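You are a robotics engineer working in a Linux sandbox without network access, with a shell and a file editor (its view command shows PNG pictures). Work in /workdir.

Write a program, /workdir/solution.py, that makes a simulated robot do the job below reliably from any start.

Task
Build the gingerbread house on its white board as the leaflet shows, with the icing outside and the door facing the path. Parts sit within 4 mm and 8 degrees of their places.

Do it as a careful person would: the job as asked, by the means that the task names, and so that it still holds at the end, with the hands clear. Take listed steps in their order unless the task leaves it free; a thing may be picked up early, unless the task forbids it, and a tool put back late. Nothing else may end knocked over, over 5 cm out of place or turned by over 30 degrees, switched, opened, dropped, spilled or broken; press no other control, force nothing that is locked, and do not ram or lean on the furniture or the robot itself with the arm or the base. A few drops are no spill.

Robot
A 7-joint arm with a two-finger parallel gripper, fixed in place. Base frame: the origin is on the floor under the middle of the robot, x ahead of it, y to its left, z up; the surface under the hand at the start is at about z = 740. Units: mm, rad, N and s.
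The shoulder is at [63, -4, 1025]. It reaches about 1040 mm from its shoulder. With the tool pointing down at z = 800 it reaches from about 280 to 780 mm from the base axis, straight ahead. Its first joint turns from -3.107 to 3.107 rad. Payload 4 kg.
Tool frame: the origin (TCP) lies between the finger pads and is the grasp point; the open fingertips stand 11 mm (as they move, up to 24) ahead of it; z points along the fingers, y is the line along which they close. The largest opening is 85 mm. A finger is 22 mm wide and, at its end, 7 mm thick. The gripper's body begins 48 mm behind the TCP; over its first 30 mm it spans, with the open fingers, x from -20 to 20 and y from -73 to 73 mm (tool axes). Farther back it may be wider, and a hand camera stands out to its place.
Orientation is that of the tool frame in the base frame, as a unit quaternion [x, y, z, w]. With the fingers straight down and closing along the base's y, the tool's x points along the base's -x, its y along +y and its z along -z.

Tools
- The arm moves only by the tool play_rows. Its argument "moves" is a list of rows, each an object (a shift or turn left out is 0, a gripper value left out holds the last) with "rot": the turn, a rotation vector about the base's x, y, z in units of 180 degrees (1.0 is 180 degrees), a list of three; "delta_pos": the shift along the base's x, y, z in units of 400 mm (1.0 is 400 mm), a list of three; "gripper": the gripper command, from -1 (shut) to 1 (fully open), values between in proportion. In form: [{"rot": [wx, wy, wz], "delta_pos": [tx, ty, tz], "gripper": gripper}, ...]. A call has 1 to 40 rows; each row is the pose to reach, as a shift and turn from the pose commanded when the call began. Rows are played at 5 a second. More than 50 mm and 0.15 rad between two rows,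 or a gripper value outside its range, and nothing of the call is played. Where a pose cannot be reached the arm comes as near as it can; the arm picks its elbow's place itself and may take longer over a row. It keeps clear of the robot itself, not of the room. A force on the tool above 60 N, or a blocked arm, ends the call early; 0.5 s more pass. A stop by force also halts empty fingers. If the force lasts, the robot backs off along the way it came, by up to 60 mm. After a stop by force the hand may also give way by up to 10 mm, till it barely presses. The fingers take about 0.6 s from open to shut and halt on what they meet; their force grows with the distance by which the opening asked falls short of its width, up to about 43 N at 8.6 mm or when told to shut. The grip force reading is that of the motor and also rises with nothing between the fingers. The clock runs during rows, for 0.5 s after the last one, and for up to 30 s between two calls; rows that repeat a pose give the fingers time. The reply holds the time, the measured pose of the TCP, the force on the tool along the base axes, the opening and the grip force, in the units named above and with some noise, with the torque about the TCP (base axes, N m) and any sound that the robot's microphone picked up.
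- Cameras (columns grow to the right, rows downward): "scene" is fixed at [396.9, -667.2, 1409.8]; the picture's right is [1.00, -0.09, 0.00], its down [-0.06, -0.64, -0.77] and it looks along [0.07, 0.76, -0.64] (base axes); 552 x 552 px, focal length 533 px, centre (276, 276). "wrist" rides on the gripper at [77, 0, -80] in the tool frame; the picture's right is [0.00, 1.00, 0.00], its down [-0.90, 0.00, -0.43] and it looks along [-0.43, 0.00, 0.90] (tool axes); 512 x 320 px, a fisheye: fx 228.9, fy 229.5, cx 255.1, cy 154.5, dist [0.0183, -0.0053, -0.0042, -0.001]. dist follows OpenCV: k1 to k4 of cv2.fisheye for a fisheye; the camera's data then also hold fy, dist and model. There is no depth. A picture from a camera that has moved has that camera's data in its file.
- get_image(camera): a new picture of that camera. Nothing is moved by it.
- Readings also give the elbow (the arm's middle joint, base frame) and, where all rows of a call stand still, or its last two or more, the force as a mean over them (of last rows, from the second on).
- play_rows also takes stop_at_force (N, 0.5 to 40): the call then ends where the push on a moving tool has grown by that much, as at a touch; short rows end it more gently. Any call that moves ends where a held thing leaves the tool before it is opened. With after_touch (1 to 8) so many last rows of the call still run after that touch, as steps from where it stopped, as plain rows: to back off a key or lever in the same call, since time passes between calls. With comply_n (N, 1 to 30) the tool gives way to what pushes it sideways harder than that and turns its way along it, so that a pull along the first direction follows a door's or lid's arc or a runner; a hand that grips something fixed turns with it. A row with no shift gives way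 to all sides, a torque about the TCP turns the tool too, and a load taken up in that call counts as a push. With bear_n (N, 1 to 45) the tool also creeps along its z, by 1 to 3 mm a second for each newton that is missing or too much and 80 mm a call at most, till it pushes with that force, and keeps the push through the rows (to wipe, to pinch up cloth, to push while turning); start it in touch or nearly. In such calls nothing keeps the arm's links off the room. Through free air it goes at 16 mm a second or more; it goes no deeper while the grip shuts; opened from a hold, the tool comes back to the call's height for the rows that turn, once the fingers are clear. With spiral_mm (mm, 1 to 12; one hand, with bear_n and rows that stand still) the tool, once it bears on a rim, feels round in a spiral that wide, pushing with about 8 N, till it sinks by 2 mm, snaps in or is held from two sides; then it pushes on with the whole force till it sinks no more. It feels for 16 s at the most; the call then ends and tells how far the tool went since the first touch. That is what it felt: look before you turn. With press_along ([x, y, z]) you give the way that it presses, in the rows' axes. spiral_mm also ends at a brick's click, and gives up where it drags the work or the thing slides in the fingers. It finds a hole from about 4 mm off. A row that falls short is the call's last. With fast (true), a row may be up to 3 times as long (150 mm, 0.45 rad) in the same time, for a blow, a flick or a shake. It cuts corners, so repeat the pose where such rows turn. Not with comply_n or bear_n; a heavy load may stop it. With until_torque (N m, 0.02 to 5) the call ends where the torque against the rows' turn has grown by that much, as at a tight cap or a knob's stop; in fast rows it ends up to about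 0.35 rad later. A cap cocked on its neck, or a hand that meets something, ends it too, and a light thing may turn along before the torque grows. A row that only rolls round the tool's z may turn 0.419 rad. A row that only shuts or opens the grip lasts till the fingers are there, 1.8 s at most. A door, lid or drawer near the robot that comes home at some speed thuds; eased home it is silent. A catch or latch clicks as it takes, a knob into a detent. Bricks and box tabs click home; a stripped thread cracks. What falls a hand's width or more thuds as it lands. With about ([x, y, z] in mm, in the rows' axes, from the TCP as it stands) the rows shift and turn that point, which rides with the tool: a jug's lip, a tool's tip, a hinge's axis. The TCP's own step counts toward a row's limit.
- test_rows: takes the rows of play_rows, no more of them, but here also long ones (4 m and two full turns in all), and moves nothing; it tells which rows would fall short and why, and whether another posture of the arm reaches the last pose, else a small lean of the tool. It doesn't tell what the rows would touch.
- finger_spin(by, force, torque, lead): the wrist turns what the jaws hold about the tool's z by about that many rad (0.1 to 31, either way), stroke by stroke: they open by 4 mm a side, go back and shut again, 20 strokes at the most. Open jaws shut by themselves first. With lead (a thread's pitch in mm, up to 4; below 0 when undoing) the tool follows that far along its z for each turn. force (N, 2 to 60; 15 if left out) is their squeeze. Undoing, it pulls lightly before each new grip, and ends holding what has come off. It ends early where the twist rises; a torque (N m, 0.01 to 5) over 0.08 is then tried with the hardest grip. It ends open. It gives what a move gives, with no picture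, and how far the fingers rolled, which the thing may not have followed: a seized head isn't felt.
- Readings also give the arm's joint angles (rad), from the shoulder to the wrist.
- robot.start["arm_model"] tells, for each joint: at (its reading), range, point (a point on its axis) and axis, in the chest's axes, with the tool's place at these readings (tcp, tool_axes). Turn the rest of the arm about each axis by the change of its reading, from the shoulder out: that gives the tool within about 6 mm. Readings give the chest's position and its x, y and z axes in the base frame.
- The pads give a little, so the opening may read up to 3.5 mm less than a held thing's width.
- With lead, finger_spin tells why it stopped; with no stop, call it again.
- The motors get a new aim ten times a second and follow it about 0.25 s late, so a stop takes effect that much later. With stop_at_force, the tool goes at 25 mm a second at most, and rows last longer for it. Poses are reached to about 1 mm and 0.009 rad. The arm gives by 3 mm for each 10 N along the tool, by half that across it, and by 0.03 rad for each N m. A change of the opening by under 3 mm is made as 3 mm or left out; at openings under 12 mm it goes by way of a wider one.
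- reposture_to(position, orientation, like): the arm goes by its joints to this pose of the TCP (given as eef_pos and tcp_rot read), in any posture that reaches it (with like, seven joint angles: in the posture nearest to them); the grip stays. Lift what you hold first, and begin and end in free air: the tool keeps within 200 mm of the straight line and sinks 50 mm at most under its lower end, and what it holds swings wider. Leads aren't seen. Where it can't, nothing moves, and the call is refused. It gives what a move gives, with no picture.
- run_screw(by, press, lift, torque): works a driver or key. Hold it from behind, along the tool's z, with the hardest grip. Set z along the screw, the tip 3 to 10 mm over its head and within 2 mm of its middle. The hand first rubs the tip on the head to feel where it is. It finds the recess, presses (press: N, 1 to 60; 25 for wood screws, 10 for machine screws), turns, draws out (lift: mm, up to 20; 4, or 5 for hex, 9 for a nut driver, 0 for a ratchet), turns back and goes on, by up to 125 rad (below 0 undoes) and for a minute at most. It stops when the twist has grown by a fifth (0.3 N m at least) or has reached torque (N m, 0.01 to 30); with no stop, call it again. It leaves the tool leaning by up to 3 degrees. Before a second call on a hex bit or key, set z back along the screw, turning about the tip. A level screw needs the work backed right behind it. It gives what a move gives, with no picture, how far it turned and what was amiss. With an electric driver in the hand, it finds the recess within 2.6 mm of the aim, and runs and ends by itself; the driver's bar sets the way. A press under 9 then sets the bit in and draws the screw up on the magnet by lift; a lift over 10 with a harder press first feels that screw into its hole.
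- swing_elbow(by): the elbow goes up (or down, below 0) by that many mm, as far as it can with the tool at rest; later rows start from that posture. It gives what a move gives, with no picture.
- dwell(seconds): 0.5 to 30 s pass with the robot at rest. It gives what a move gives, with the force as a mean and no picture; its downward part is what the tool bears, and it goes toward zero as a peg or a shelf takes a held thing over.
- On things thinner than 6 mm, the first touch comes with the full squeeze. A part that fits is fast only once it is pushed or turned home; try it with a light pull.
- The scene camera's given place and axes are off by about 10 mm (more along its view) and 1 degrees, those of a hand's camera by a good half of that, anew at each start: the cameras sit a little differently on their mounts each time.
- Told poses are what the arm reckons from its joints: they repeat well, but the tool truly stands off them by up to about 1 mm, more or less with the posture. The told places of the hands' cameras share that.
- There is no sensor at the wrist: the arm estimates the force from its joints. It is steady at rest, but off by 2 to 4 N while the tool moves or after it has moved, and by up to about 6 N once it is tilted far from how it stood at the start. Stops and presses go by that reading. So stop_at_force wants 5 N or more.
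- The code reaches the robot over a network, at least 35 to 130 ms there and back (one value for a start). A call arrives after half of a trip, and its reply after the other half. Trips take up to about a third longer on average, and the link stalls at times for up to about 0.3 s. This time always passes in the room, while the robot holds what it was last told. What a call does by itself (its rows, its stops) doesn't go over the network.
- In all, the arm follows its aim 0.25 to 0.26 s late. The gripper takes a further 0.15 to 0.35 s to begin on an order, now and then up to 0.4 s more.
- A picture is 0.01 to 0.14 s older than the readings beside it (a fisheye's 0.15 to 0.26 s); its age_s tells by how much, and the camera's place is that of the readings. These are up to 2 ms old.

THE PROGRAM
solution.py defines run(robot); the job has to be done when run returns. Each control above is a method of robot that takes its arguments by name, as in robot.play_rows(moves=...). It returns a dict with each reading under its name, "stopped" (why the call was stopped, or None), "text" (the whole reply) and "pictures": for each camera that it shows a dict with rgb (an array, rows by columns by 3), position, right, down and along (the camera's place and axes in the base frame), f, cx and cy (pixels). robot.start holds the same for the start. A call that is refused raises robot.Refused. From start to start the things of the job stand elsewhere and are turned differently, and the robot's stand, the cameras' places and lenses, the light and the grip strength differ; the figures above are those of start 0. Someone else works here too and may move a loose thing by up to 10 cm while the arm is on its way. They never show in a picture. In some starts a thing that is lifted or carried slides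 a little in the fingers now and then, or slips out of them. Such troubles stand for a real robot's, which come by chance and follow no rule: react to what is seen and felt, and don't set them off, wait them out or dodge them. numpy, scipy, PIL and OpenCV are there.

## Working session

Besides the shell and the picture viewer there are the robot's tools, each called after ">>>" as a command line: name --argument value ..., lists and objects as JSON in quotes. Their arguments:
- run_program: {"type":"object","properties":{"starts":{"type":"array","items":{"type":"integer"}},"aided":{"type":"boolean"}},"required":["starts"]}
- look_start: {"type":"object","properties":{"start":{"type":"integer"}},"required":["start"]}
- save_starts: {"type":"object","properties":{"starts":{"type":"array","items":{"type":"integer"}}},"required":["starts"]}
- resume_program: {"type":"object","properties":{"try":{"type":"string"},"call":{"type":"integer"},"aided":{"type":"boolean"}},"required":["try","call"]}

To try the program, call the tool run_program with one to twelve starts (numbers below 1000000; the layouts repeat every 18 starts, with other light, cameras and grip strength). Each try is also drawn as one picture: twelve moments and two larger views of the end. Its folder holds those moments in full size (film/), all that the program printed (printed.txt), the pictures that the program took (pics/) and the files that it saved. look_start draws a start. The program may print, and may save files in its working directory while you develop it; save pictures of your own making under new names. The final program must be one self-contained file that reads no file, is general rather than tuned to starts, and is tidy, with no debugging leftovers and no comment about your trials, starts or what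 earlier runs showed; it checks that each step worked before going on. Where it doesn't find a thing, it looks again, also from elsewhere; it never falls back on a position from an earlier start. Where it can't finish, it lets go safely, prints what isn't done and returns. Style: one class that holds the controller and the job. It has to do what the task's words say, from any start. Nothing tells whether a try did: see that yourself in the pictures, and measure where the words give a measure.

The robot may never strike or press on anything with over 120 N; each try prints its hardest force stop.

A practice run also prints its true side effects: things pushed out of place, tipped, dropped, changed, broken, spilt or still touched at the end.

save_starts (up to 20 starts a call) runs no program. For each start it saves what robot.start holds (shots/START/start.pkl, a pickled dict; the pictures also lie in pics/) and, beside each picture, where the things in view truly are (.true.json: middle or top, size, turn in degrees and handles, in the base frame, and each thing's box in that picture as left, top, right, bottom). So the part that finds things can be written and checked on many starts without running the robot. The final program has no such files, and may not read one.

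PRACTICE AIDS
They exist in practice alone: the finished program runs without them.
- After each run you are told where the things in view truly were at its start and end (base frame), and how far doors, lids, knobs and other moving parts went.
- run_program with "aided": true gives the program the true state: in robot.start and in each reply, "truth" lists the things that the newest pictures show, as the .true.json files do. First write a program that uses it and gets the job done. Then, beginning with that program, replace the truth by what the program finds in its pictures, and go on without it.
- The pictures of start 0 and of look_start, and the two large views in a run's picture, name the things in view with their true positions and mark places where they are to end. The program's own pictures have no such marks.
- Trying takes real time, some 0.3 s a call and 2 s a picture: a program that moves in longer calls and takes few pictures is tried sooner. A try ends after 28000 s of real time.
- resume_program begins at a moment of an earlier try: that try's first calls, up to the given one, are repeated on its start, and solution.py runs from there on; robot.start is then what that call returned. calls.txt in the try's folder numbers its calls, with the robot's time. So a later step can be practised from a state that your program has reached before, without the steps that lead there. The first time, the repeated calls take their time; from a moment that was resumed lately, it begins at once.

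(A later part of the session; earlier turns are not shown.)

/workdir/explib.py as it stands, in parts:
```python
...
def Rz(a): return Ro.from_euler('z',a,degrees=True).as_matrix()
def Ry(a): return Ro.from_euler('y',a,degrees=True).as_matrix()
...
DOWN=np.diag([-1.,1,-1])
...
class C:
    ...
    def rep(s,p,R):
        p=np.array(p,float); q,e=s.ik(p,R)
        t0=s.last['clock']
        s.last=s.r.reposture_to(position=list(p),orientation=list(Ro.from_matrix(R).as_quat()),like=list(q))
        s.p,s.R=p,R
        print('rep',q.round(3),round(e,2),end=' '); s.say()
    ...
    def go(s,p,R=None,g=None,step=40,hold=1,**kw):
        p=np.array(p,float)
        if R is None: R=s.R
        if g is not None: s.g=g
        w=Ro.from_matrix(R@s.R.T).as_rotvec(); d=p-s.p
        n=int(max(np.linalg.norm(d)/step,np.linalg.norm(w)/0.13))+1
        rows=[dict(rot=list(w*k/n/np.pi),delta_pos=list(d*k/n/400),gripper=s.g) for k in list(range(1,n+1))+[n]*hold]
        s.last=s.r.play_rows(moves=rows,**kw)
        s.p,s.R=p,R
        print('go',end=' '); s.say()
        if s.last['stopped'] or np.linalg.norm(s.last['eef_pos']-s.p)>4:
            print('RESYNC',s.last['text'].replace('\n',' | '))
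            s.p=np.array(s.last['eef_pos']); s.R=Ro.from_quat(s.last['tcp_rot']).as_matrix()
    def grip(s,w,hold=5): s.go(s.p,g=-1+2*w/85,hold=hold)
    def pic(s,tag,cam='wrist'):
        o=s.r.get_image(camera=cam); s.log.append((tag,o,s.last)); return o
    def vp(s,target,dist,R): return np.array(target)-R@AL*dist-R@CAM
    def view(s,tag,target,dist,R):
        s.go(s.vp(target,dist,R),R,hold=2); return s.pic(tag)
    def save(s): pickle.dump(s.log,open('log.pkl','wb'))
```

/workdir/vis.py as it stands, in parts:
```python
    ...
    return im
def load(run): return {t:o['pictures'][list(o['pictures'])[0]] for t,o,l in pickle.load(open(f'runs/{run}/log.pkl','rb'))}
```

>>> run_program --starts '[0]' --aided true

```text
start 0: the program crashed; ended at 71 s after 35 calls; force stops 0; side effects: wj tree1 is still touched; picture: runs/005_start0/film.png
truly, at the start (base frame, mm): slotted house board middle [532.0, 155.0, 750.0], turned 55.0 degrees; gingerbread window gable middle [602.0, 445.0, 807.0], turned -86.0 degrees; gingerbread door gable middle [542.0, 442.0, 807.0], turned -86.0 degrees; gingerbread wall middle [482.0, 438.0, 783.0], turned -86.0 degrees; gingerbread roof middle [564.0, -139.0, 768.0], turned -77.0 degrees; gingerbread fir tree middle [360.0, 472.0, 784.0], turned -86.0 degrees; peppermint stick middle [634.0, -62.0, 781.0], turned -77.0 degrees; gingerbread wall middle [422.0, 434.0, 783.0], turned -86.0 degrees; gingerbread roof middle [426.0, -261.0, 768.0], turned -138.0 degrees; gingerbread fir tree middle [365.0, 388.0, 784.0], turned -86.0 degrees; peppermint stick middle [661.0, -179.0, 781.0], turned -77.0 degrees; gingerbread chimney middle [749.0, -99.0, 767.0], turned -90.0 degrees; wall rack middle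 [482.0, 438.0, 748.0], turned -86.0 degrees
truly, at the end (base frame, mm): slotted house board middle [532.0, 155.0, 750.0], turned 55.0 degrees; gingerbread window gable middle [602.0, 445.0, 807.0], turned -86.0 degrees; gingerbread door gable middle [542.0, 442.0, 807.0], turned -86.0 degrees; gingerbread roof middle [564.0, -139.0, 768.0], turned -77.0 degrees; gingerbread fir tree middle [360.0, 472.0, 784.0], turned -86.0 degrees; peppermint stick middle [634.0, -62.0, 781.0], turned -77.0 degrees; gingerbread roof middle [426.0, -261.0, 768.0], turned -138.0 degrees; gingerbread fir tree middle [423.0, -385.0, 1187.0], turned -172.0 degrees; peppermint stick middle [661.0, -179.0, 781.0], turned -77.0 degrees; gingerbread chimney middle [749.0, -99.0, 767.0], turned -90.0 degrees
072, -2.414] [1.0, 0.7, -2.9] 6.6 42.9 fk [-0.9  0.  -0.1]
rep [ 0.314  0.497 -0.     1.415  0.     1.23  -1.815] 0.0 [532. 155. 980.] err [-0.1  0.1  0.2] [-0.0013 -0.0043  0.0023] None 52.0 [0.34, 0.492, 0.037, 1.422, -0.016, 1.223, -1.803] [0.3, 1.7, -1.7] 6.6 42.8 fk [-0.1  0.3 -0. ]
go [532. 155. 890.] err [-0.1  0.  -0.4] [-0.0029  0.0027  0.0023] None 53.4 [0.34, 0.595, 0.042, 1.564, -0.028, 0.988, -1.791] [0.6, -0.3, -2.1] 6.6 42.9 fk [-0.2 -0.6 -0.5]
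fir tree [([360.0, 472.0, 784.0], -86.0, 0), ([532.0, 155.0, 856.0], -86.0, 0)]
go [ 532.  155. 1010.] err [0.2 0.4 0.5] [-0.0029  0.0027  0.0023] None 55.1 [0.333, 0.476, 0.03, 1.346, -0.014, 1.323, -1.805] [-0.6, -0.5, -2.8] 6.6 42.6 fk [-0.3 -0.4  0.5]
rep [-0.575  0.358  0.     0.905  0.607  1.518 -2.578] 0.0 [ 417.8 -440.2 1277. ] err [ 0.3 -0.3 -0.3] [ 0.0003 -0.0019 -0.0013] None 58.8 [-0.536, 0.356, 0.07, 0.908, 0.574, 1.506, -2.566] [0.0, 0.1, -2.0] 6.6 42.3 fk [0.1 0.3 0.1]
go [ 410.8 -516.4 1341.3] err [-1.   0.5 -0.9] [-0.0024 -0.0037 -0.0006] None 61.0 [-0.712, 0.702, 0.127, 0.04, 0.456, 1.883, -2.187] [-0.9, 2.0, -1.3] 6.6 42.4 fk [ 0.1 -0.1 -0.5]
go [ 415.  -470.7 1302.7] err [-0.1  0.2 -0.7] [ 0.002  -0.0039 -0.0006] None 62.8 [-0.574, 0.431, 0.136, 0.705, 0.503, 1.576, -2.433] [-0.7, 0.2, -1.3] 6.6 42.1 fk [0.2 0.2 0. ]
go [ 415.  -470.7 1302.7] err [ 0.1  0.1 -0.3] [0.0192 0.1937 0.2349] None 67.3 [-0.298, 0.934, 2.468, 0.721, -1.447, 1.941, -3.06] [-0.5, 0.9, -1.5] 6.6 43.0 fk [ 0.8 -0.  -0.3]
go [ 424.8 -363.9 1212.6] err [ 0.1  0.5 -0.7] [0.0153 0.1951 0.2293] None 70.8 [0.244, 1.012, 2.265, 1.299, -0.93, 1.607, -1.422] [-0.1, -0.2, -1.1] 6.6 42.2 fk [-0.6 -0.6  0.1]
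Traceback (most recent call last):
  File "solution.py", line 93, in run
    c.rep([520,0,1100],R)
    ~~~~~^^^^^^^^^^^^^^^^
  File "solution.py", line 37, in rep
    s.last=s.r.reposture_to(position=list(p),orientation=list(Ro.from_matrix(R).as_quat()),like=list(q))
           ~~~~~~~~~~~~~~~~^^^^^^^^^^^^^^^^^^^^^^^^^^^^^^^^^^^^^^^^^^^^^^^^^^^^^^^^^^^^^^^^^^^^^^^^^^^^^
Refused: it found no way there; nothing moved
```

```bash
cd /workdir; cat runs/005_start0/printed.txt | cut -c1-220 | head -22; cat > sheet.py <<'EOF'
import pickle,cv2,numpy as np,sys
L=pickle.load(open(f'runs/{sys.argv[1]}/log.pkl','rb'))
pat=sys.argv[2] if len(sys.argv)>2 else ''
nc=int(sys.argv[3]) if len(sys.argv)>3 else 4
sc=float(sys.argv[4]) if len(sys.argv)>4 else 1
import re
ims=[]
for t,o,l in L:
    if not re.search(pat,t): continue
    im=list(o['pictures'].values())[0]['rgb'][...,::-1].copy()
    im=cv2.resize(im,None,fx=sc,fy=sc,interpolation=cv2.INTER_CUBIC); cv2.putText(im,t,(5,20),0,.7,(0,255,255),2); ims.append(im)
H=max(i.shape[0] for i in ims);W=max(i.shape[1] for i in ims)
ims=[np.pad(i,((0,H-i.shape[0]),(0,W-i.shape[1]),(0,0))) for i in ims]
while len(ims)%nc: ims.append(ims[0]*0)
cv2.imwrite('v/a.png',np.vstack([np.hstack(ims[i:i+nc]) for i in range(0,len(ims),nc)]))
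EOF
python3 sheet.py 005_start0 tree 3
```

```text
rep [ 0.476  0.644 -0.     1.404  0.255  1.23  -2.149] 0.0 [532.  162.5 918.3] err [-0.1 -0.4  0. ] [ 0.0039 -0.0024  0.0032] None 13.9 [0.506, 0.639, 0.052, 1.412, 0.223, 1.216, -2.122] [-0.6, 0.7, -0.1] 85.0 0.1 fk [0.
go [532.  189.9 834.6] err [ 0.2 -0.4 -0.5] [ 0.     -0.0031 -0.0008] None 15.7 [0.648, 0.857, 0.093, 1.351, 0.323, 1.206, -2.307] [-0.7, 0.2, -0.5] 85.0 0.0 fk [-0.4 -0.5 -0. ]
go [538.4 155.  879.6] err [ 0.5  0.4 -0. ] [ 0.0001  0.002  -0.002 ] None 19.4 [0.017, 0.628, -0.49, 1.644, 0.417, 0.881, -0.674] [0.3, 1.1, -1.5] 85.0 0.0 fk [ 0.2 -0.1 -0.2]
go [525.9 138.1 859.2] err [-0.5 -0.3 -0.2] [ 0.0055 -0.0029  0.0046] None 22.5 [-0.463, 0.787, -0.963, 1.792, 0.611, 0.742, 0.51] [0.7, 0.3, -1.3] 85.0 0.0 fk [ 0.2 -0.5 -0.5]
rep [ 0.902  0.564 -0.     1.554  0.     1.023 -2.403] 0.0 [365. 388. 907.] err [0.2 0.1 0.1] [-0.0028 -0.0001  0.0023] None 32.1 [0.909, 0.567, 0.009, 1.55, -0.003, 1.028, -2.4] [1.7, -1.2, -1.6] 85.0 0.1 fk [-0.1  0.1 
go [322.1 328.9 910.8] err [-0.3 -0.1  0.6] [-0.0017  0.0016  0.0004] None 34.3 [0.983, 0.218, 0.127, 2.234, -0.222, 0.272, -2.862] [0.9, 1.4, -1.5] 85.0 0.1 fk [-0.2 -0.  -0.1]
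go [349.1 366.1 882.3] err [-0.   0.1  0.1] [-0.0034  0.0007  0.0001] None 35.6 [1.019, 0.37, 0.173, 2.138, -0.403, 0.234, -2.695] [-0.5, 0.4, -1.2] 85.0 0.0 fk [ 0.1 -0.1 -0.3]
go [365. 388. 862.] err [ 0.   0.1 -0.6] [0.     0.     0.0023] None 38.0 [0.986, 0.627, 0.131, 1.616, -0.096, 0.906, -2.32] [-0.5, -0.2, -1.0] 85.0 0.0 fk [-0.1 -0.1 -0.6]
go [365. 388. 862.] err [ 0.  -0.2 -0.1] [ 0.      0.     -0.0005] None 40.4 [0.986, 0.625, 0.131, 1.616, -0.098, 0.906, -2.32] [-0.5, -0.1, -1.6] 28.1 0.2 fk [-0.3  0.8 -0.1]
fir tree [([360.0, 472.0, 784.0], -86.0, 0), ([365.0, 388.0, 784.0], -86.0, 0)]
go [365. 388. 817.] err [ 0.1 -0.3  0.1] [ 0.      0.     -0.0005] None 42.1 [0.981, 0.696, 0.126, 1.658, -0.112, 0.794, -2.307] [0.4, 0.8, -1.1] 28.1 0.0 fk [ 0.5  0.  -0.2]
go [365. 388. 817.] err [ 0.  -0.2  0.3] [ 0.      0.     -0.0005] None 45.2 [0.981, 0.695, 0.126, 1.658, -0.113, 0.796, -2.306] [0.4, 0.8, -0.9] 6.6 42.3 fk [ 0.1 -0.2  0.1]
go [365. 388. 862.] err [ 0.2 -0.1 -0.1] [ 0.      0.     -0.0005] None 47.4 [0.991, 0.625, 0.14, 1.616, -0.103, 0.908, -2.314] [0.5, 0.9, -2.9] 6.6 41.9 fk [-0.2 -0.   0. ]
fir tree [([360.0, 472.0, 784.0], -86.0, 0), ([365.0, 388.0, 829.0], -86.0, 0)]
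go [285. 328. 967.] err [-0.2 -0.6  0. ] [ 0.      0.     -0.0005] None 49.1 [1.087, 0.291, 0.155, 1.784, -0.051, 1.072, -2.414] [1.0, 0.7, -2.9] 6.6 42.9 fk [-0.9  0.  -0.1]
rep [ 0.314  0.497 -0.     1.415  0.     1.23  -1.815] 0.0 [532. 155. 980.] err [-0.1  0.1  0.2] [-0.0013 -0.0043  0.0023] None 52.0 [0.34, 0.492, 0.037, 1.422, -0.016, 1.223, -1.803] [0.3, 1.7, -1.7] 6.6 42.8 fk [-0.1  
go [532. 155. 890.] err [-0.1  0.  -0.4] [-0.0029  0.0027  0.0023] None 53.4 [0.34, 0.595, 0.042, 1.564, -0.028, 0.988, -1.791] [0.6, -0.3, -2.1] 6.6 42.9 fk [-0.2 -0.6 -0.5]
fir tree [([360.0, 472.0, 784.0], -86.0, 0), ([532.0, 155.0, 856.0], -86.0, 0)]
go [ 532.  155. 1010.] err [0.2 0.4 0.5] [-0.0029  0.0027  0.0023] None 55.1 [0.333, 0.476, 0.03, 1.346, -0.014, 1.323, -1.805] [-0.6, -0.5, -2.8] 6.6 42.6 fk [-0.3 -0.4  0.5]
rep [-0.575  0.358  0.     0.905  0.607  1.518 -2.578] 0.0 [ 417.8 -440.2 1277. ] err [ 0.3 -0.3 -0.3] [ 0.0003 -0.0019 -0.0013] None 58.8 [-0.536, 0.356, 0.07, 0.908, 0.574, 1.506, -2.566] [0.0, 0.1, -2.0] 6.6 42.3 fk [
go [ 410.8 -516.4 1341.3] err [-1.   0.5 -0.9] [-0.0024 -0.0037 -0.0006] None 61.0 [-0.712, 0.702, 0.127, 0.04, 0.456, 1.883, -2.187] [-0.9, 2.0, -1.3] 6.6 42.4 fk [ 0.1 -0.1 -0.5]
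go [ 415.  -470.7 1302.7] err [-0.1  0.2 -0.7] [ 0.002  -0.0039 -0.0006] None 62.8 [-0.574, 0.431, 0.136, 0.705, 0.503, 1.576, -2.433] [-0.7, 0.2, -1.3] 6.6 42.1 fk [0.2 0.2 0. ]
```

View /workdir/v/a.png

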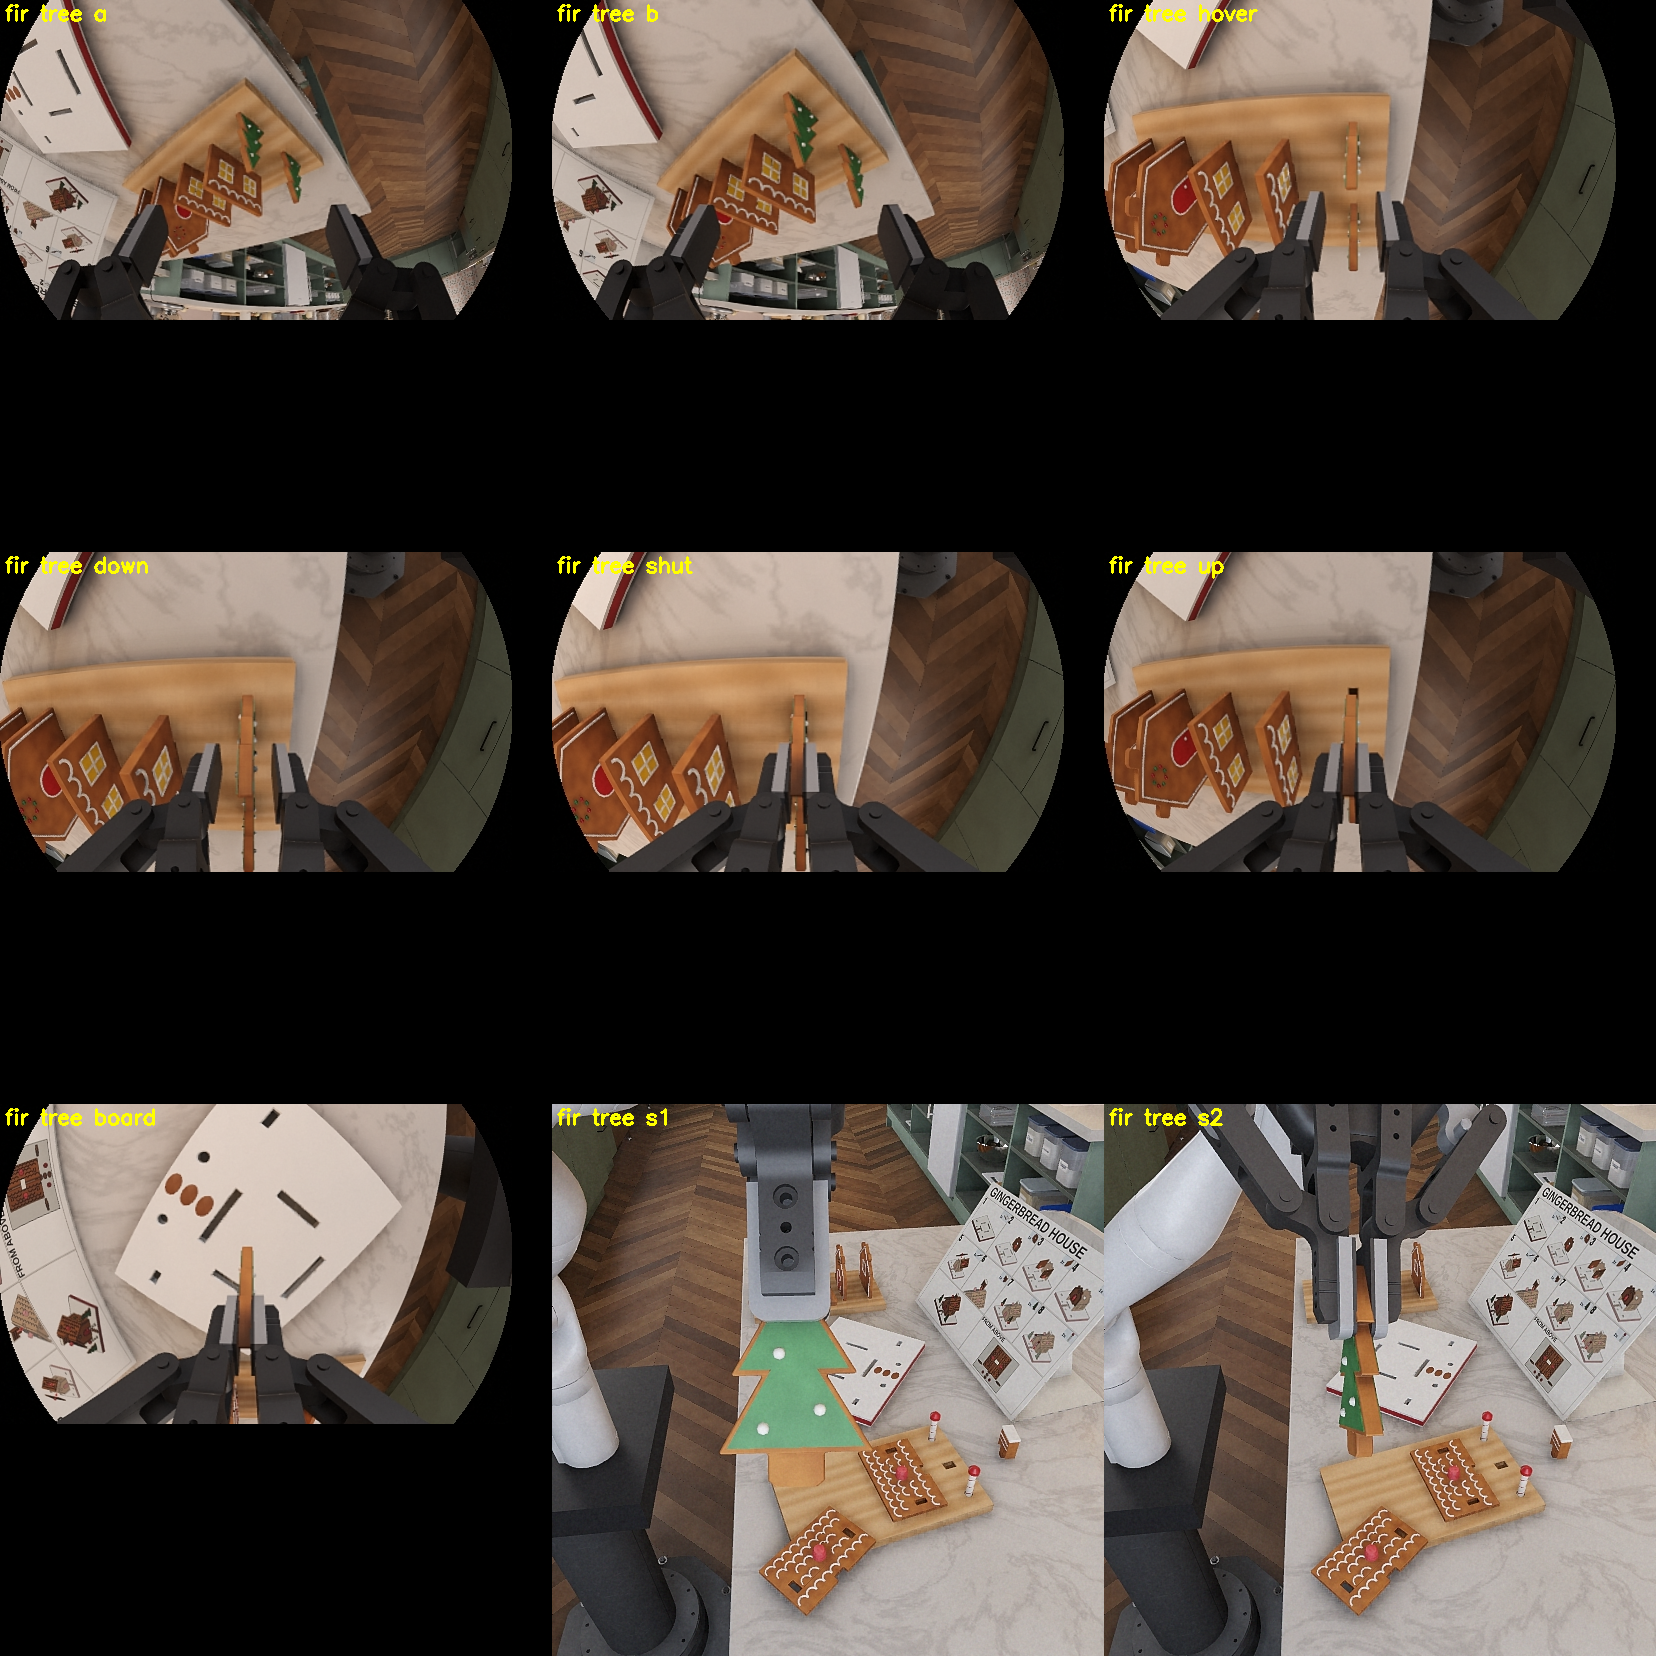

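```bash
cd /workdir; sed -i "s/if s.last\['stopped'\] or np.linalg.norm(s.last\['eef_pos'\]-s.p)>4:/if s.last['stopped'] or np.linalg.norm(s.last['eef_pos']-s.p)>4 or (Ro.from_quat(s.last['tcp_rot'])*Ro.from_matrix(s.R.T)).magnitude()>.03:/" explib.py
cat explib.py > solution.py; cat >> solution.py <<'EOF'
def run(robot):
    c=C(robot)
    T={}
    for t in robot.start['truth']: T.setdefault(t['name'].replace('gingerbread ',''),[]).append(t)
    B=np.array(T['slotted house board'][0]['centre'])+[0,0,10]
    def look(az,el): return Rz(az)@Ry(-(el-25.5))@DOWN
    S=robot.start['pictures']['scene']
    def truth(o,n): return [(t['centre'],t['yaw'],t['tilt']) for t in o['truth'] if n in t['name']]
    try:
        R=look(90,10); c.rep(c.vp(B,260,R),R); c.pic('B0')
        for k,(az,el,d) in enumerate([(90,0,180),(180,20,220),(250,10,200)]):
            c.view(f'B{k+1}',B,d,look(az,el))
        for n,idx,z,op,dist,dy in [('wall',-1,821,28,170,180),('door gable',0,852,28,200,180),('window gable',0,852,28,200,180),('peppermint stick',0,822,40,160,180),('chimney',0,800,45,160,180),('roof',0,788,40,200,180)]:
            t=T[n][idx]; P=np.array([*t['centre'][:2],z]); R=Rz(t['yaw']+dy)@DOWN
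            away=np.array([-.15*P[0],-.15*P[1],130])
            c.rep(P+away,R)
            c.go(P+[0,0,45],R); c.grip(op); o=c.pic(n+' hover'); print(n,truth(o,n))
            c.go(P,step=15); o=c.pic(n+' down'); print(n,truth(o,n)); c.grip(0,8); c.pic(n+' shut')
            c.go(P+[0,0,45],step=8); o=c.pic(n+' up'); print(n,truth(o,n))
            c.go(P+away)
            c.rep(B+[0,0,220],R);  c.go(B+[0,0,130]); o=c.pic(n+' board'); print(n,truth(o,n))
            c.go(B+[0,0,250])
            y=np.array(S['along']);z=np.array(S['down']);Rs=Ro.from_matrix(np.array([np.cross(y,z),y,z]).T).as_matrix()
            Ps=np.array(S['position'])+y*dist-z*45
            c.rep(Ps+y*100,Rs); c.go(Ps,hold=2); c.pic(n+' s1','scene')
            c.go(Ps+y*40); c.go(Ps+y*40,Rs@Rz(-90),hold=2);  c.pic(n+' s2','scene')
            c.go(Ps+y*60,Rs@Rz(-135),hold=2);  c.pic(n+' s3','scene')
            c.go(Ps+y*200,Rs)
            c.rep([520,0,1100],R)
            c.rep(P+away,R); c.go(P+[0,0,45]); c.go(P+[0,0,14]); o=c.pic(n+' back'); print(n,truth(o,n))
            c.go(P+[0,0,-2],step=4,stop_at_force=8)
            c.grip(op); c.go(c.p+[0,0,40]); o=c.pic(n+' done'); print(n,truth(o,n))
            c.go(P+away); c.grip(85)
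    finally:
        c.save()
EOF
```

```text
(no output)
```

>>> run_program --starts '[0]' --aided true

```text
start 0: the program ran to its end; ended at 386 s after 218 calls; force stops 0; side effects: wj stick0 broken; picture: runs/006_start0/film.png
truly, at the start (base frame, mm): slotted house board middle [532.0, 155.0, 750.0], turned 55.0 degrees; gingerbread window gable middle [602.0, 445.0, 807.0], turned -86.0 degrees; gingerbread door gable middle [542.0, 442.0, 807.0], turned -86.0 degrees; gingerbread wall middle [482.0, 438.0, 783.0], turned -86.0 degrees; gingerbread roof middle [564.0, -139.0, 768.0], turned -77.0 degrees; gingerbread fir tree middle [360.0, 472.0, 784.0], turned -86.0 degrees; peppermint stick middle [634.0, -62.0, 781.0], turned -77.0 degrees; gingerbread wall middle [422.0, 434.0, 783.0], turned -86.0 degrees; gingerbread roof middle [426.0, -261.0, 768.0], turned -138.0 degrees; gingerbread fir tree middle [365.0, 388.0, 784.0], turned -86.0 degrees; peppermint stick middle [661.0, -179.0, 781.0], turned -77.0 degrees; gingerbread chimney middle [749.0, -99.0, 767.0], turned -90.0 degrees; wall rack middle [482.0, 438.0, 748.0], turned -86.0 degrees
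truly, at the end (base frame, mm): slotted house board middle [532.0, 155.0, 750.0], turned 55.0 degrees; gingerbread window gable middle [612.0, 446.0, 815.0], turned -86.0 degrees; gingerbread door gable middle [617.0, 454.0, 808.0], turned -86.0 degrees; gingerbread wall middle [545.0, 449.0, 783.0], turned -86.0 degrees; gingerbread roof middle [564.0, -140.0, 768.0], turned -77.0 degrees; gingerbread fir tree middle [422.0, 483.0, 784.0], turned -86.0 degrees; peppermint stick middle [633.0, -62.0, 781.0], turned -77.0 degrees; gingerbread wall middle [485.0, 445.0, 783.0], turned -86.0 degrees; gingerbread roof middle [426.0, -261.0, 768.0], turned -138.0 degrees; gingerbread fir tree middle [427.0, 399.0, 784.0], turned -86.0 degrees; peppermint stick middle [661.0, -179.0, 781.0], turned -77.0 degrees; gingerbread chimney middle [750.0, -99.0, 767.0], turned -90.0 degrees; roof rack middle [525.0, -148.0, 748.0], turned -77.0 degrees

go [ 416.4 -455.4 1289.8] err [-0.5 -0.4 -0.2] [ 0.0052 -0.002  -0.0041] None 357.4 [-0.677, 0.403, -0.143, 0.798, 0.667, 1.581, -0.979] [-0.6, 1.0, -1.9] 17.9 42.3 fk [-0.   0.1 -0.7]
go [ 417.8 -440.2 1277. ] err [-0.1  0.3 -0.3] [ 0.0007 -0.0035  0.0015] None 359.9 [-0.726, 0.37, -0.278, 0.902, 0.735, 1.559, -0.281] [0.1, 0.5, -1.4] 17.9 42.5 fk [0.2 0.4 0.4]
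go [ 427.6 -333.4 1186.9] err [ 0.  -0.4  0. ] [0.0023 0.0019 0.0037] None 364.6 [-0.375, 0.229, -0.044, 1.377, 0.696, 1.391, -2.972] [-0.4, 1.1, -1.9] 17.9 43.1 fk [-0.   0.2 -0.9]
rep [-0.003  0.354 -0.     1.249  0.     1.539 -1.341] 0.0 [ 520.    0. 1100.] err [-0.1  0.2 -0.4] [0.0012 0.0016 0.0013] None 370.3 [0.0, 0.356, 0.005, 1.246, -0.003, 1.541, -1.337] [-0.6, 0.2, -2.1] 17.9 43.1 fk [0.6 0.2 0.2]
rep [-0.278  0.435  0.     1.741  0.     0.966 -1.066] 0.0 [ 479.4 -118.2  918. ] err [-0.1 -0.3 -0.2] [ 0.0012  0.0016 -0.0003] None 373.1 [-0.288, 0.436, -0.012, 1.738, 0.005, 0.969, -1.07] [0.8, 0.8, -1.3] 17.9 42.6 fk [ 0.3 -0.   0.5]
go [ 564. -139.  833.] err [ 0.3  0.5 -0.1] [ 0.0012  0.0016 -0.0003] None 374.7 [-0.269, 0.724, 0.003, 1.525, -0.003, 0.894, -1.068] [0.1, -0.1, -1.8] 17.9 42.8 fk [0.2 0.2 0.3]
go [ 564. -139.  802.] err [-0.4  0.2  0.1] [ 0.0012  0.0016 -0.0003] None 375.7 [-0.267, 0.771, 0.007, 1.552, -0.007, 0.82, -1.065] [0.6, 0.7, -1.2] 17.9 43.1 fk [0.2 0.4 0.1]
roof [([563.0, -140.0, 782.0], -77.0, 0), ([426.0, -261.0, 768.0], -138.0, 0), ([525.0, -148.0, 748.0], -77.0, 0)]
go [ 564. -139.  786.] err [0.2 0.2 2.2] [ 0.0012  0.0016 -0.0003] None 377.6 [-0.267, 0.796, 0.009, 1.557, -0.009, 0.791, -1.065] [-1.0, 0.7, 3.4] 17.9 42.6 fk [-0.  -0.4 -0.3]
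go [ 564. -139.  786.] err [0.2 0.3 0. ] [ 0.0012  0.0016 -0.0003] None 380.1 [-0.267, 0.799, 0.009, 1.559, -0.009, 0.785, -1.065] [0.3, 0.7, -0.9] 40.6 0.1 fk [ 0.  -0.6 -0.1]
go [ 564. -139.  826.] err [ 0.   0.1 -0.1] [ 0.0012  0.0016 -0.0003] None 381.3 [-0.264, 0.735, 0.014, 1.532, -0.012, 0.878, -1.061] [0.4, 0.8, -1.8] 40.6 0.1 fk [-0.4 -0.2 -0.2]
roof [([564.0, -140.0, 768.0], -77.0, 0), ([426.0, -261.0, 768.0], -138.0, 0), ([525.0, -148.0, 748.0], -77.0, 0)]
go [ 479.4 -118.2  918. ] err [-0.6 -0.4  0.1] [ 0.0012  0.0016 -0.0003] None 383.0 [-0.288, 0.435, -0.012, 1.742, 0.005, 0.967, -1.07] [1.2, 1.6, -0.9] 40.6 0.0 fk [-0.3  0.4 -0.4]
go [ 479.4 -118.2  918. ] err [-0.3 -0.3  0. ] [ 0.0012  0.0016 -0.0003] None 385.6 [-0.288, 0.436, -0.012, 1.74, 0.005, 0.967, -1.07] [1.0, 1.5, -1.2] 85.0 0.1 fk [ 0.2  0.1 -0.2]
```

```bash
cd /workdir; grep -v '^go\|^rep' runs/006_start0/printed.txt | cut -c1-330; grep -n -A14 '^peppermint' runs/006_start0/printed.txt | head -12 | cut -c1-220; python3 sheet.py 006_start0 ' s[123]' 4
```

```text
wall [([482.0, 438.0, 783.0], -86.0, 0), ([422.0, 434.0, 783.0], -86.0, 0), ([482.0, 438.0, 748.0], -86.0, 0)]
wall [([482.0, 438.0, 783.0], -86.0, 0), ([422.0, 434.0, 783.0], -86.0, 0), ([482.0, 438.0, 748.0], -86.0, 0)]
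wall [([482.0, 438.0, 783.0], -86.0, 0), ([422.0, 434.0, 828.0], -86.0, 0), ([482.0, 438.0, 748.0], -86.0, 0)]
wall [([482.0, 438.0, 783.0], -86.0, 0), ([532.0, 155.0, 852.0], -86.0, 0), ([482.0, 438.0, 748.0], -86.0, 0)]
wall [([482.0, 438.0, 783.0], -86.0, 0), ([422.0, 434.0, 797.0], -86.0, 0), ([482.0, 438.0, 748.0], -86.0, 0)]
wall [([482.0, 438.0, 783.0], -86.0, 0), ([423.0, 434.0, 783.0], -86.0, 0), ([482.0, 438.0, 748.0], -86.0, 0)]
door gable [([542.0, 442.0, 807.0], -86.0, 0)]
door gable [([542.0, 442.0, 807.0], -86.0, 0)]
door gable [([543.0, 441.0, 852.0], -86.0, 0)]
door gable [([532.0, 154.0, 845.0], -86.0, 0)]
door gable [([542.0, 441.0, 820.0], -86.0, 0)]
door gable [([542.0, 442.0, 807.0], -86.0, 0)]
window gable [([602.0, 445.0, 807.0], -86.0, 0)]
window gable [([602.0, 445.0, 807.0], -86.0, 0)]
window gable [([602.0, 446.0, 851.0], -86.0, 0)]
window gable [([532.0, 155.0, 845.0], -86.0, 0)]
window gable [([600.0, 445.0, 820.0], -86.0, 1)]
RESYNC clock: 198.3 | eef_pos: [600.4, 444.6, 861.7] | tcp_rot: [0.732, -0.681, -0.005, 0.003] | force: [-1.8, 0.4, -1.0] | ft_torque: [-0.01, 0.5, 0.14] | finger_gap: 6.6 | gripper_force: 42.5 | joint angles: [0.689, 1.175, 0.031, 0.447, -0.038, 1.529, -2.175] | elbow: [363.2, 243.0, 1187.1] | joints allow a turn about the tool
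window gable [([612.0, 446.0, 815.0], -86.0, 13)]
peppermint stick [([634.0, -62.0, 781.0], -77.0, 0), ([661.0, -179.0, 781.0], -77.0, 0)]
peppermint stick [([634.0, -62.0, 781.0], -77.0, 0), ([661.0, -179.0, 781.0], -77.0, 0)]
peppermint stick [([634.0, -62.0, 826.0], -77.0, 0), ([661.0, -179.0, 781.0], -77.0, 0)]
peppermint stick [([532.0, 155.0, 849.0], -77.0, 0), ([661.0, -179.0, 781.0], -77.0, 0)]
peppermint stick [([634.0, -62.0, 795.0], -77.0, 0), ([661.0, -179.0, 781.0], -77.0, 0)]
peppermint stick [([632.0, -62.0, 781.0], -77.0, 1), ([661.0, -179.0, 781.0], -77.0, 0)]
chimney [([749.0, -99.0, 767.0], -90.0, 0)]
chimney [([749.0, -99.0, 767.0], -90.0, 0)]
chimney [([750.0, -99.0, 813.0], -90.0, 1)]
chimney [([533.0, 155.0, 858.0], -90.0, 1)]
chimney [([749.0, -99.0, 782.0], -90.0, 0)]
chimney [([750.0, -99.0, 767.0], -90.0, 0)]
roof [([564.0, -139.0, 768.0], -77.0, 0), ([426.0, -261.0, 768.0], -138.0, 0), ([525.0, -148.0, 748.0], -77.0, 0)]
roof [([564.0, -139.0, 768.0], -77.0, 0), ([426.0, -261.0, 768.0], -138.0, 0), ([525.0, -148.0, 748.0], -77.0, 0)]
roof [([563.0, -140.0, 813.0], -77.0, 0), ([426.0, -261.0, 768.0], -138.0, 0), ([525.0, -148.0, 748.0], -77.0, 0)]
roof [([531.0, 154.0, 870.0], -77.0, 0), ([426.0, -261.0, 768.0], -138.0, 0), ([525.0, -148.0, 748.0], -77.0, 0)]
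roof [([563.0, -140.0, 782.0], -77.0, 0), ([426.0, -261.0, 768.0], -138.0, 0), ([525.0, -148.0, 748.0], -77.0, 0)]
roof [([564.0, -140.0, 768.0], -77.0, 0), ([426.0, -261.0, 768.0], -138.0, 0), ([525.0, -148.0, 748.0], -77.0, 0)]
102:peppermint stick [([634.0, -62.0, 781.0], -77.0, 0), ([661.0, -179.0, 781.0], -77.0, 0)]
103-go [634. -62. 822.] err [0.1 0.1 0.1] [ 0.0003 -0.0028  0.0013] None 215.5 [-0.113, 0.845, -0.003, 1.309, 0.003, 0.988, -1.234] [-0.5, 1.4, -1.3] 40.6 0.1 fk [-0.5 -0.8 -0.7]
104:peppermint stick [([634.0, -62.0, 781.0], -77.0, 0), ([661.0, -179.0, 781.0], -77.0, 0)]
105-go [634. -62. 822.] err [0.  0.1 0. ] [ 0.0003 -0.0028  0.0013] None 218.6 [-0.113, 0.845, -0.003, 1.309, 0.003, 0.988, -1.234] [-0.4, 1.4, -1.2] 9.8 42.9 fk [-0.4 -0.8 -0.6]
106-go [634. -62. 867.] err [-0.1 -0.1  0.4] [ 0.0003 -0.0028  0.0013] None 220.8 [-0.11, 0.787, 0.0, 1.262, -0.002, 1.091, -1.232] [-0.4, 0.3, -2.9] 9.4 42.9 fk [0.5 0.8 0.2]
107:peppermint stick [([634.0, -62.0, 826.0], -77.0, 0), ([661.0, -179.0, 781.0], -77.0, 0)]
108-go [538.9 -52.7 952. ] err [ 0.1 -0.5 -0.2] [0.     0.     0.0013] None 222.5 [-0.112, 0.489, 0.002, 1.525, -0.002, 1.127, -1.227] [0.3, -0.3, -1.2] 9.4 42.9 fk [-0.   0.5  0. ]
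109-rep [ 0.314  0.497  0.     1.415  0.     1.23  -1.658] 0.0 [532. 155. 980.] err [-0.4  0.7 -0.3] [ 0.0003 -0.0028  0.0013] None 224.9 [0.325, 0.496, 0.012, 1.417, -0.007, 1.227, -1.653] [0.2, -1.0, -1.8] 9.4 42.6 fk 
110-go [532. 155. 890.] err [-0.2 -0.2 -0.1] [0.     0.     0.0013] None 226.3 [0.326, 0.592, 0.019, 1.567, -0.012, 0.983, -1.646] [-0.6, 0.5, -1.7] 9.4 42.5 fk [ 0.  -0.2 -0.1]
111:peppermint stick [([532.0, 155.0, 849.0], -77.0, 0), ([661.0, -179.0, 781.0], -77.0, 0)]
112-go [ 532.  155. 1010.] err [ 0.  -0.2  0.5] [ 0.0003 -0.0028  0.0013] None 228.0 [0.333, 0.473, 0.033, 1.353, -0.016, 1.316, -1.644] [1.2, 0.5, -2.4] 9.4 43.3 fk [-0.4 -0.6 -0.2]
113-rep [-0.575  0.358  0.     0.905  0.607  1.518 -2.578] 0.0 [ 417.8 -440.2 1277. ] err [-0.5 -0.6  0.1] [ 0.0021 -0.0032  0.0013] None 232.1 [-0.546, 0.354, 0.058, 0.908, 0.576, 1.506, -2.564] [0.2, 1.8, -1.2] 9.4 43.
```

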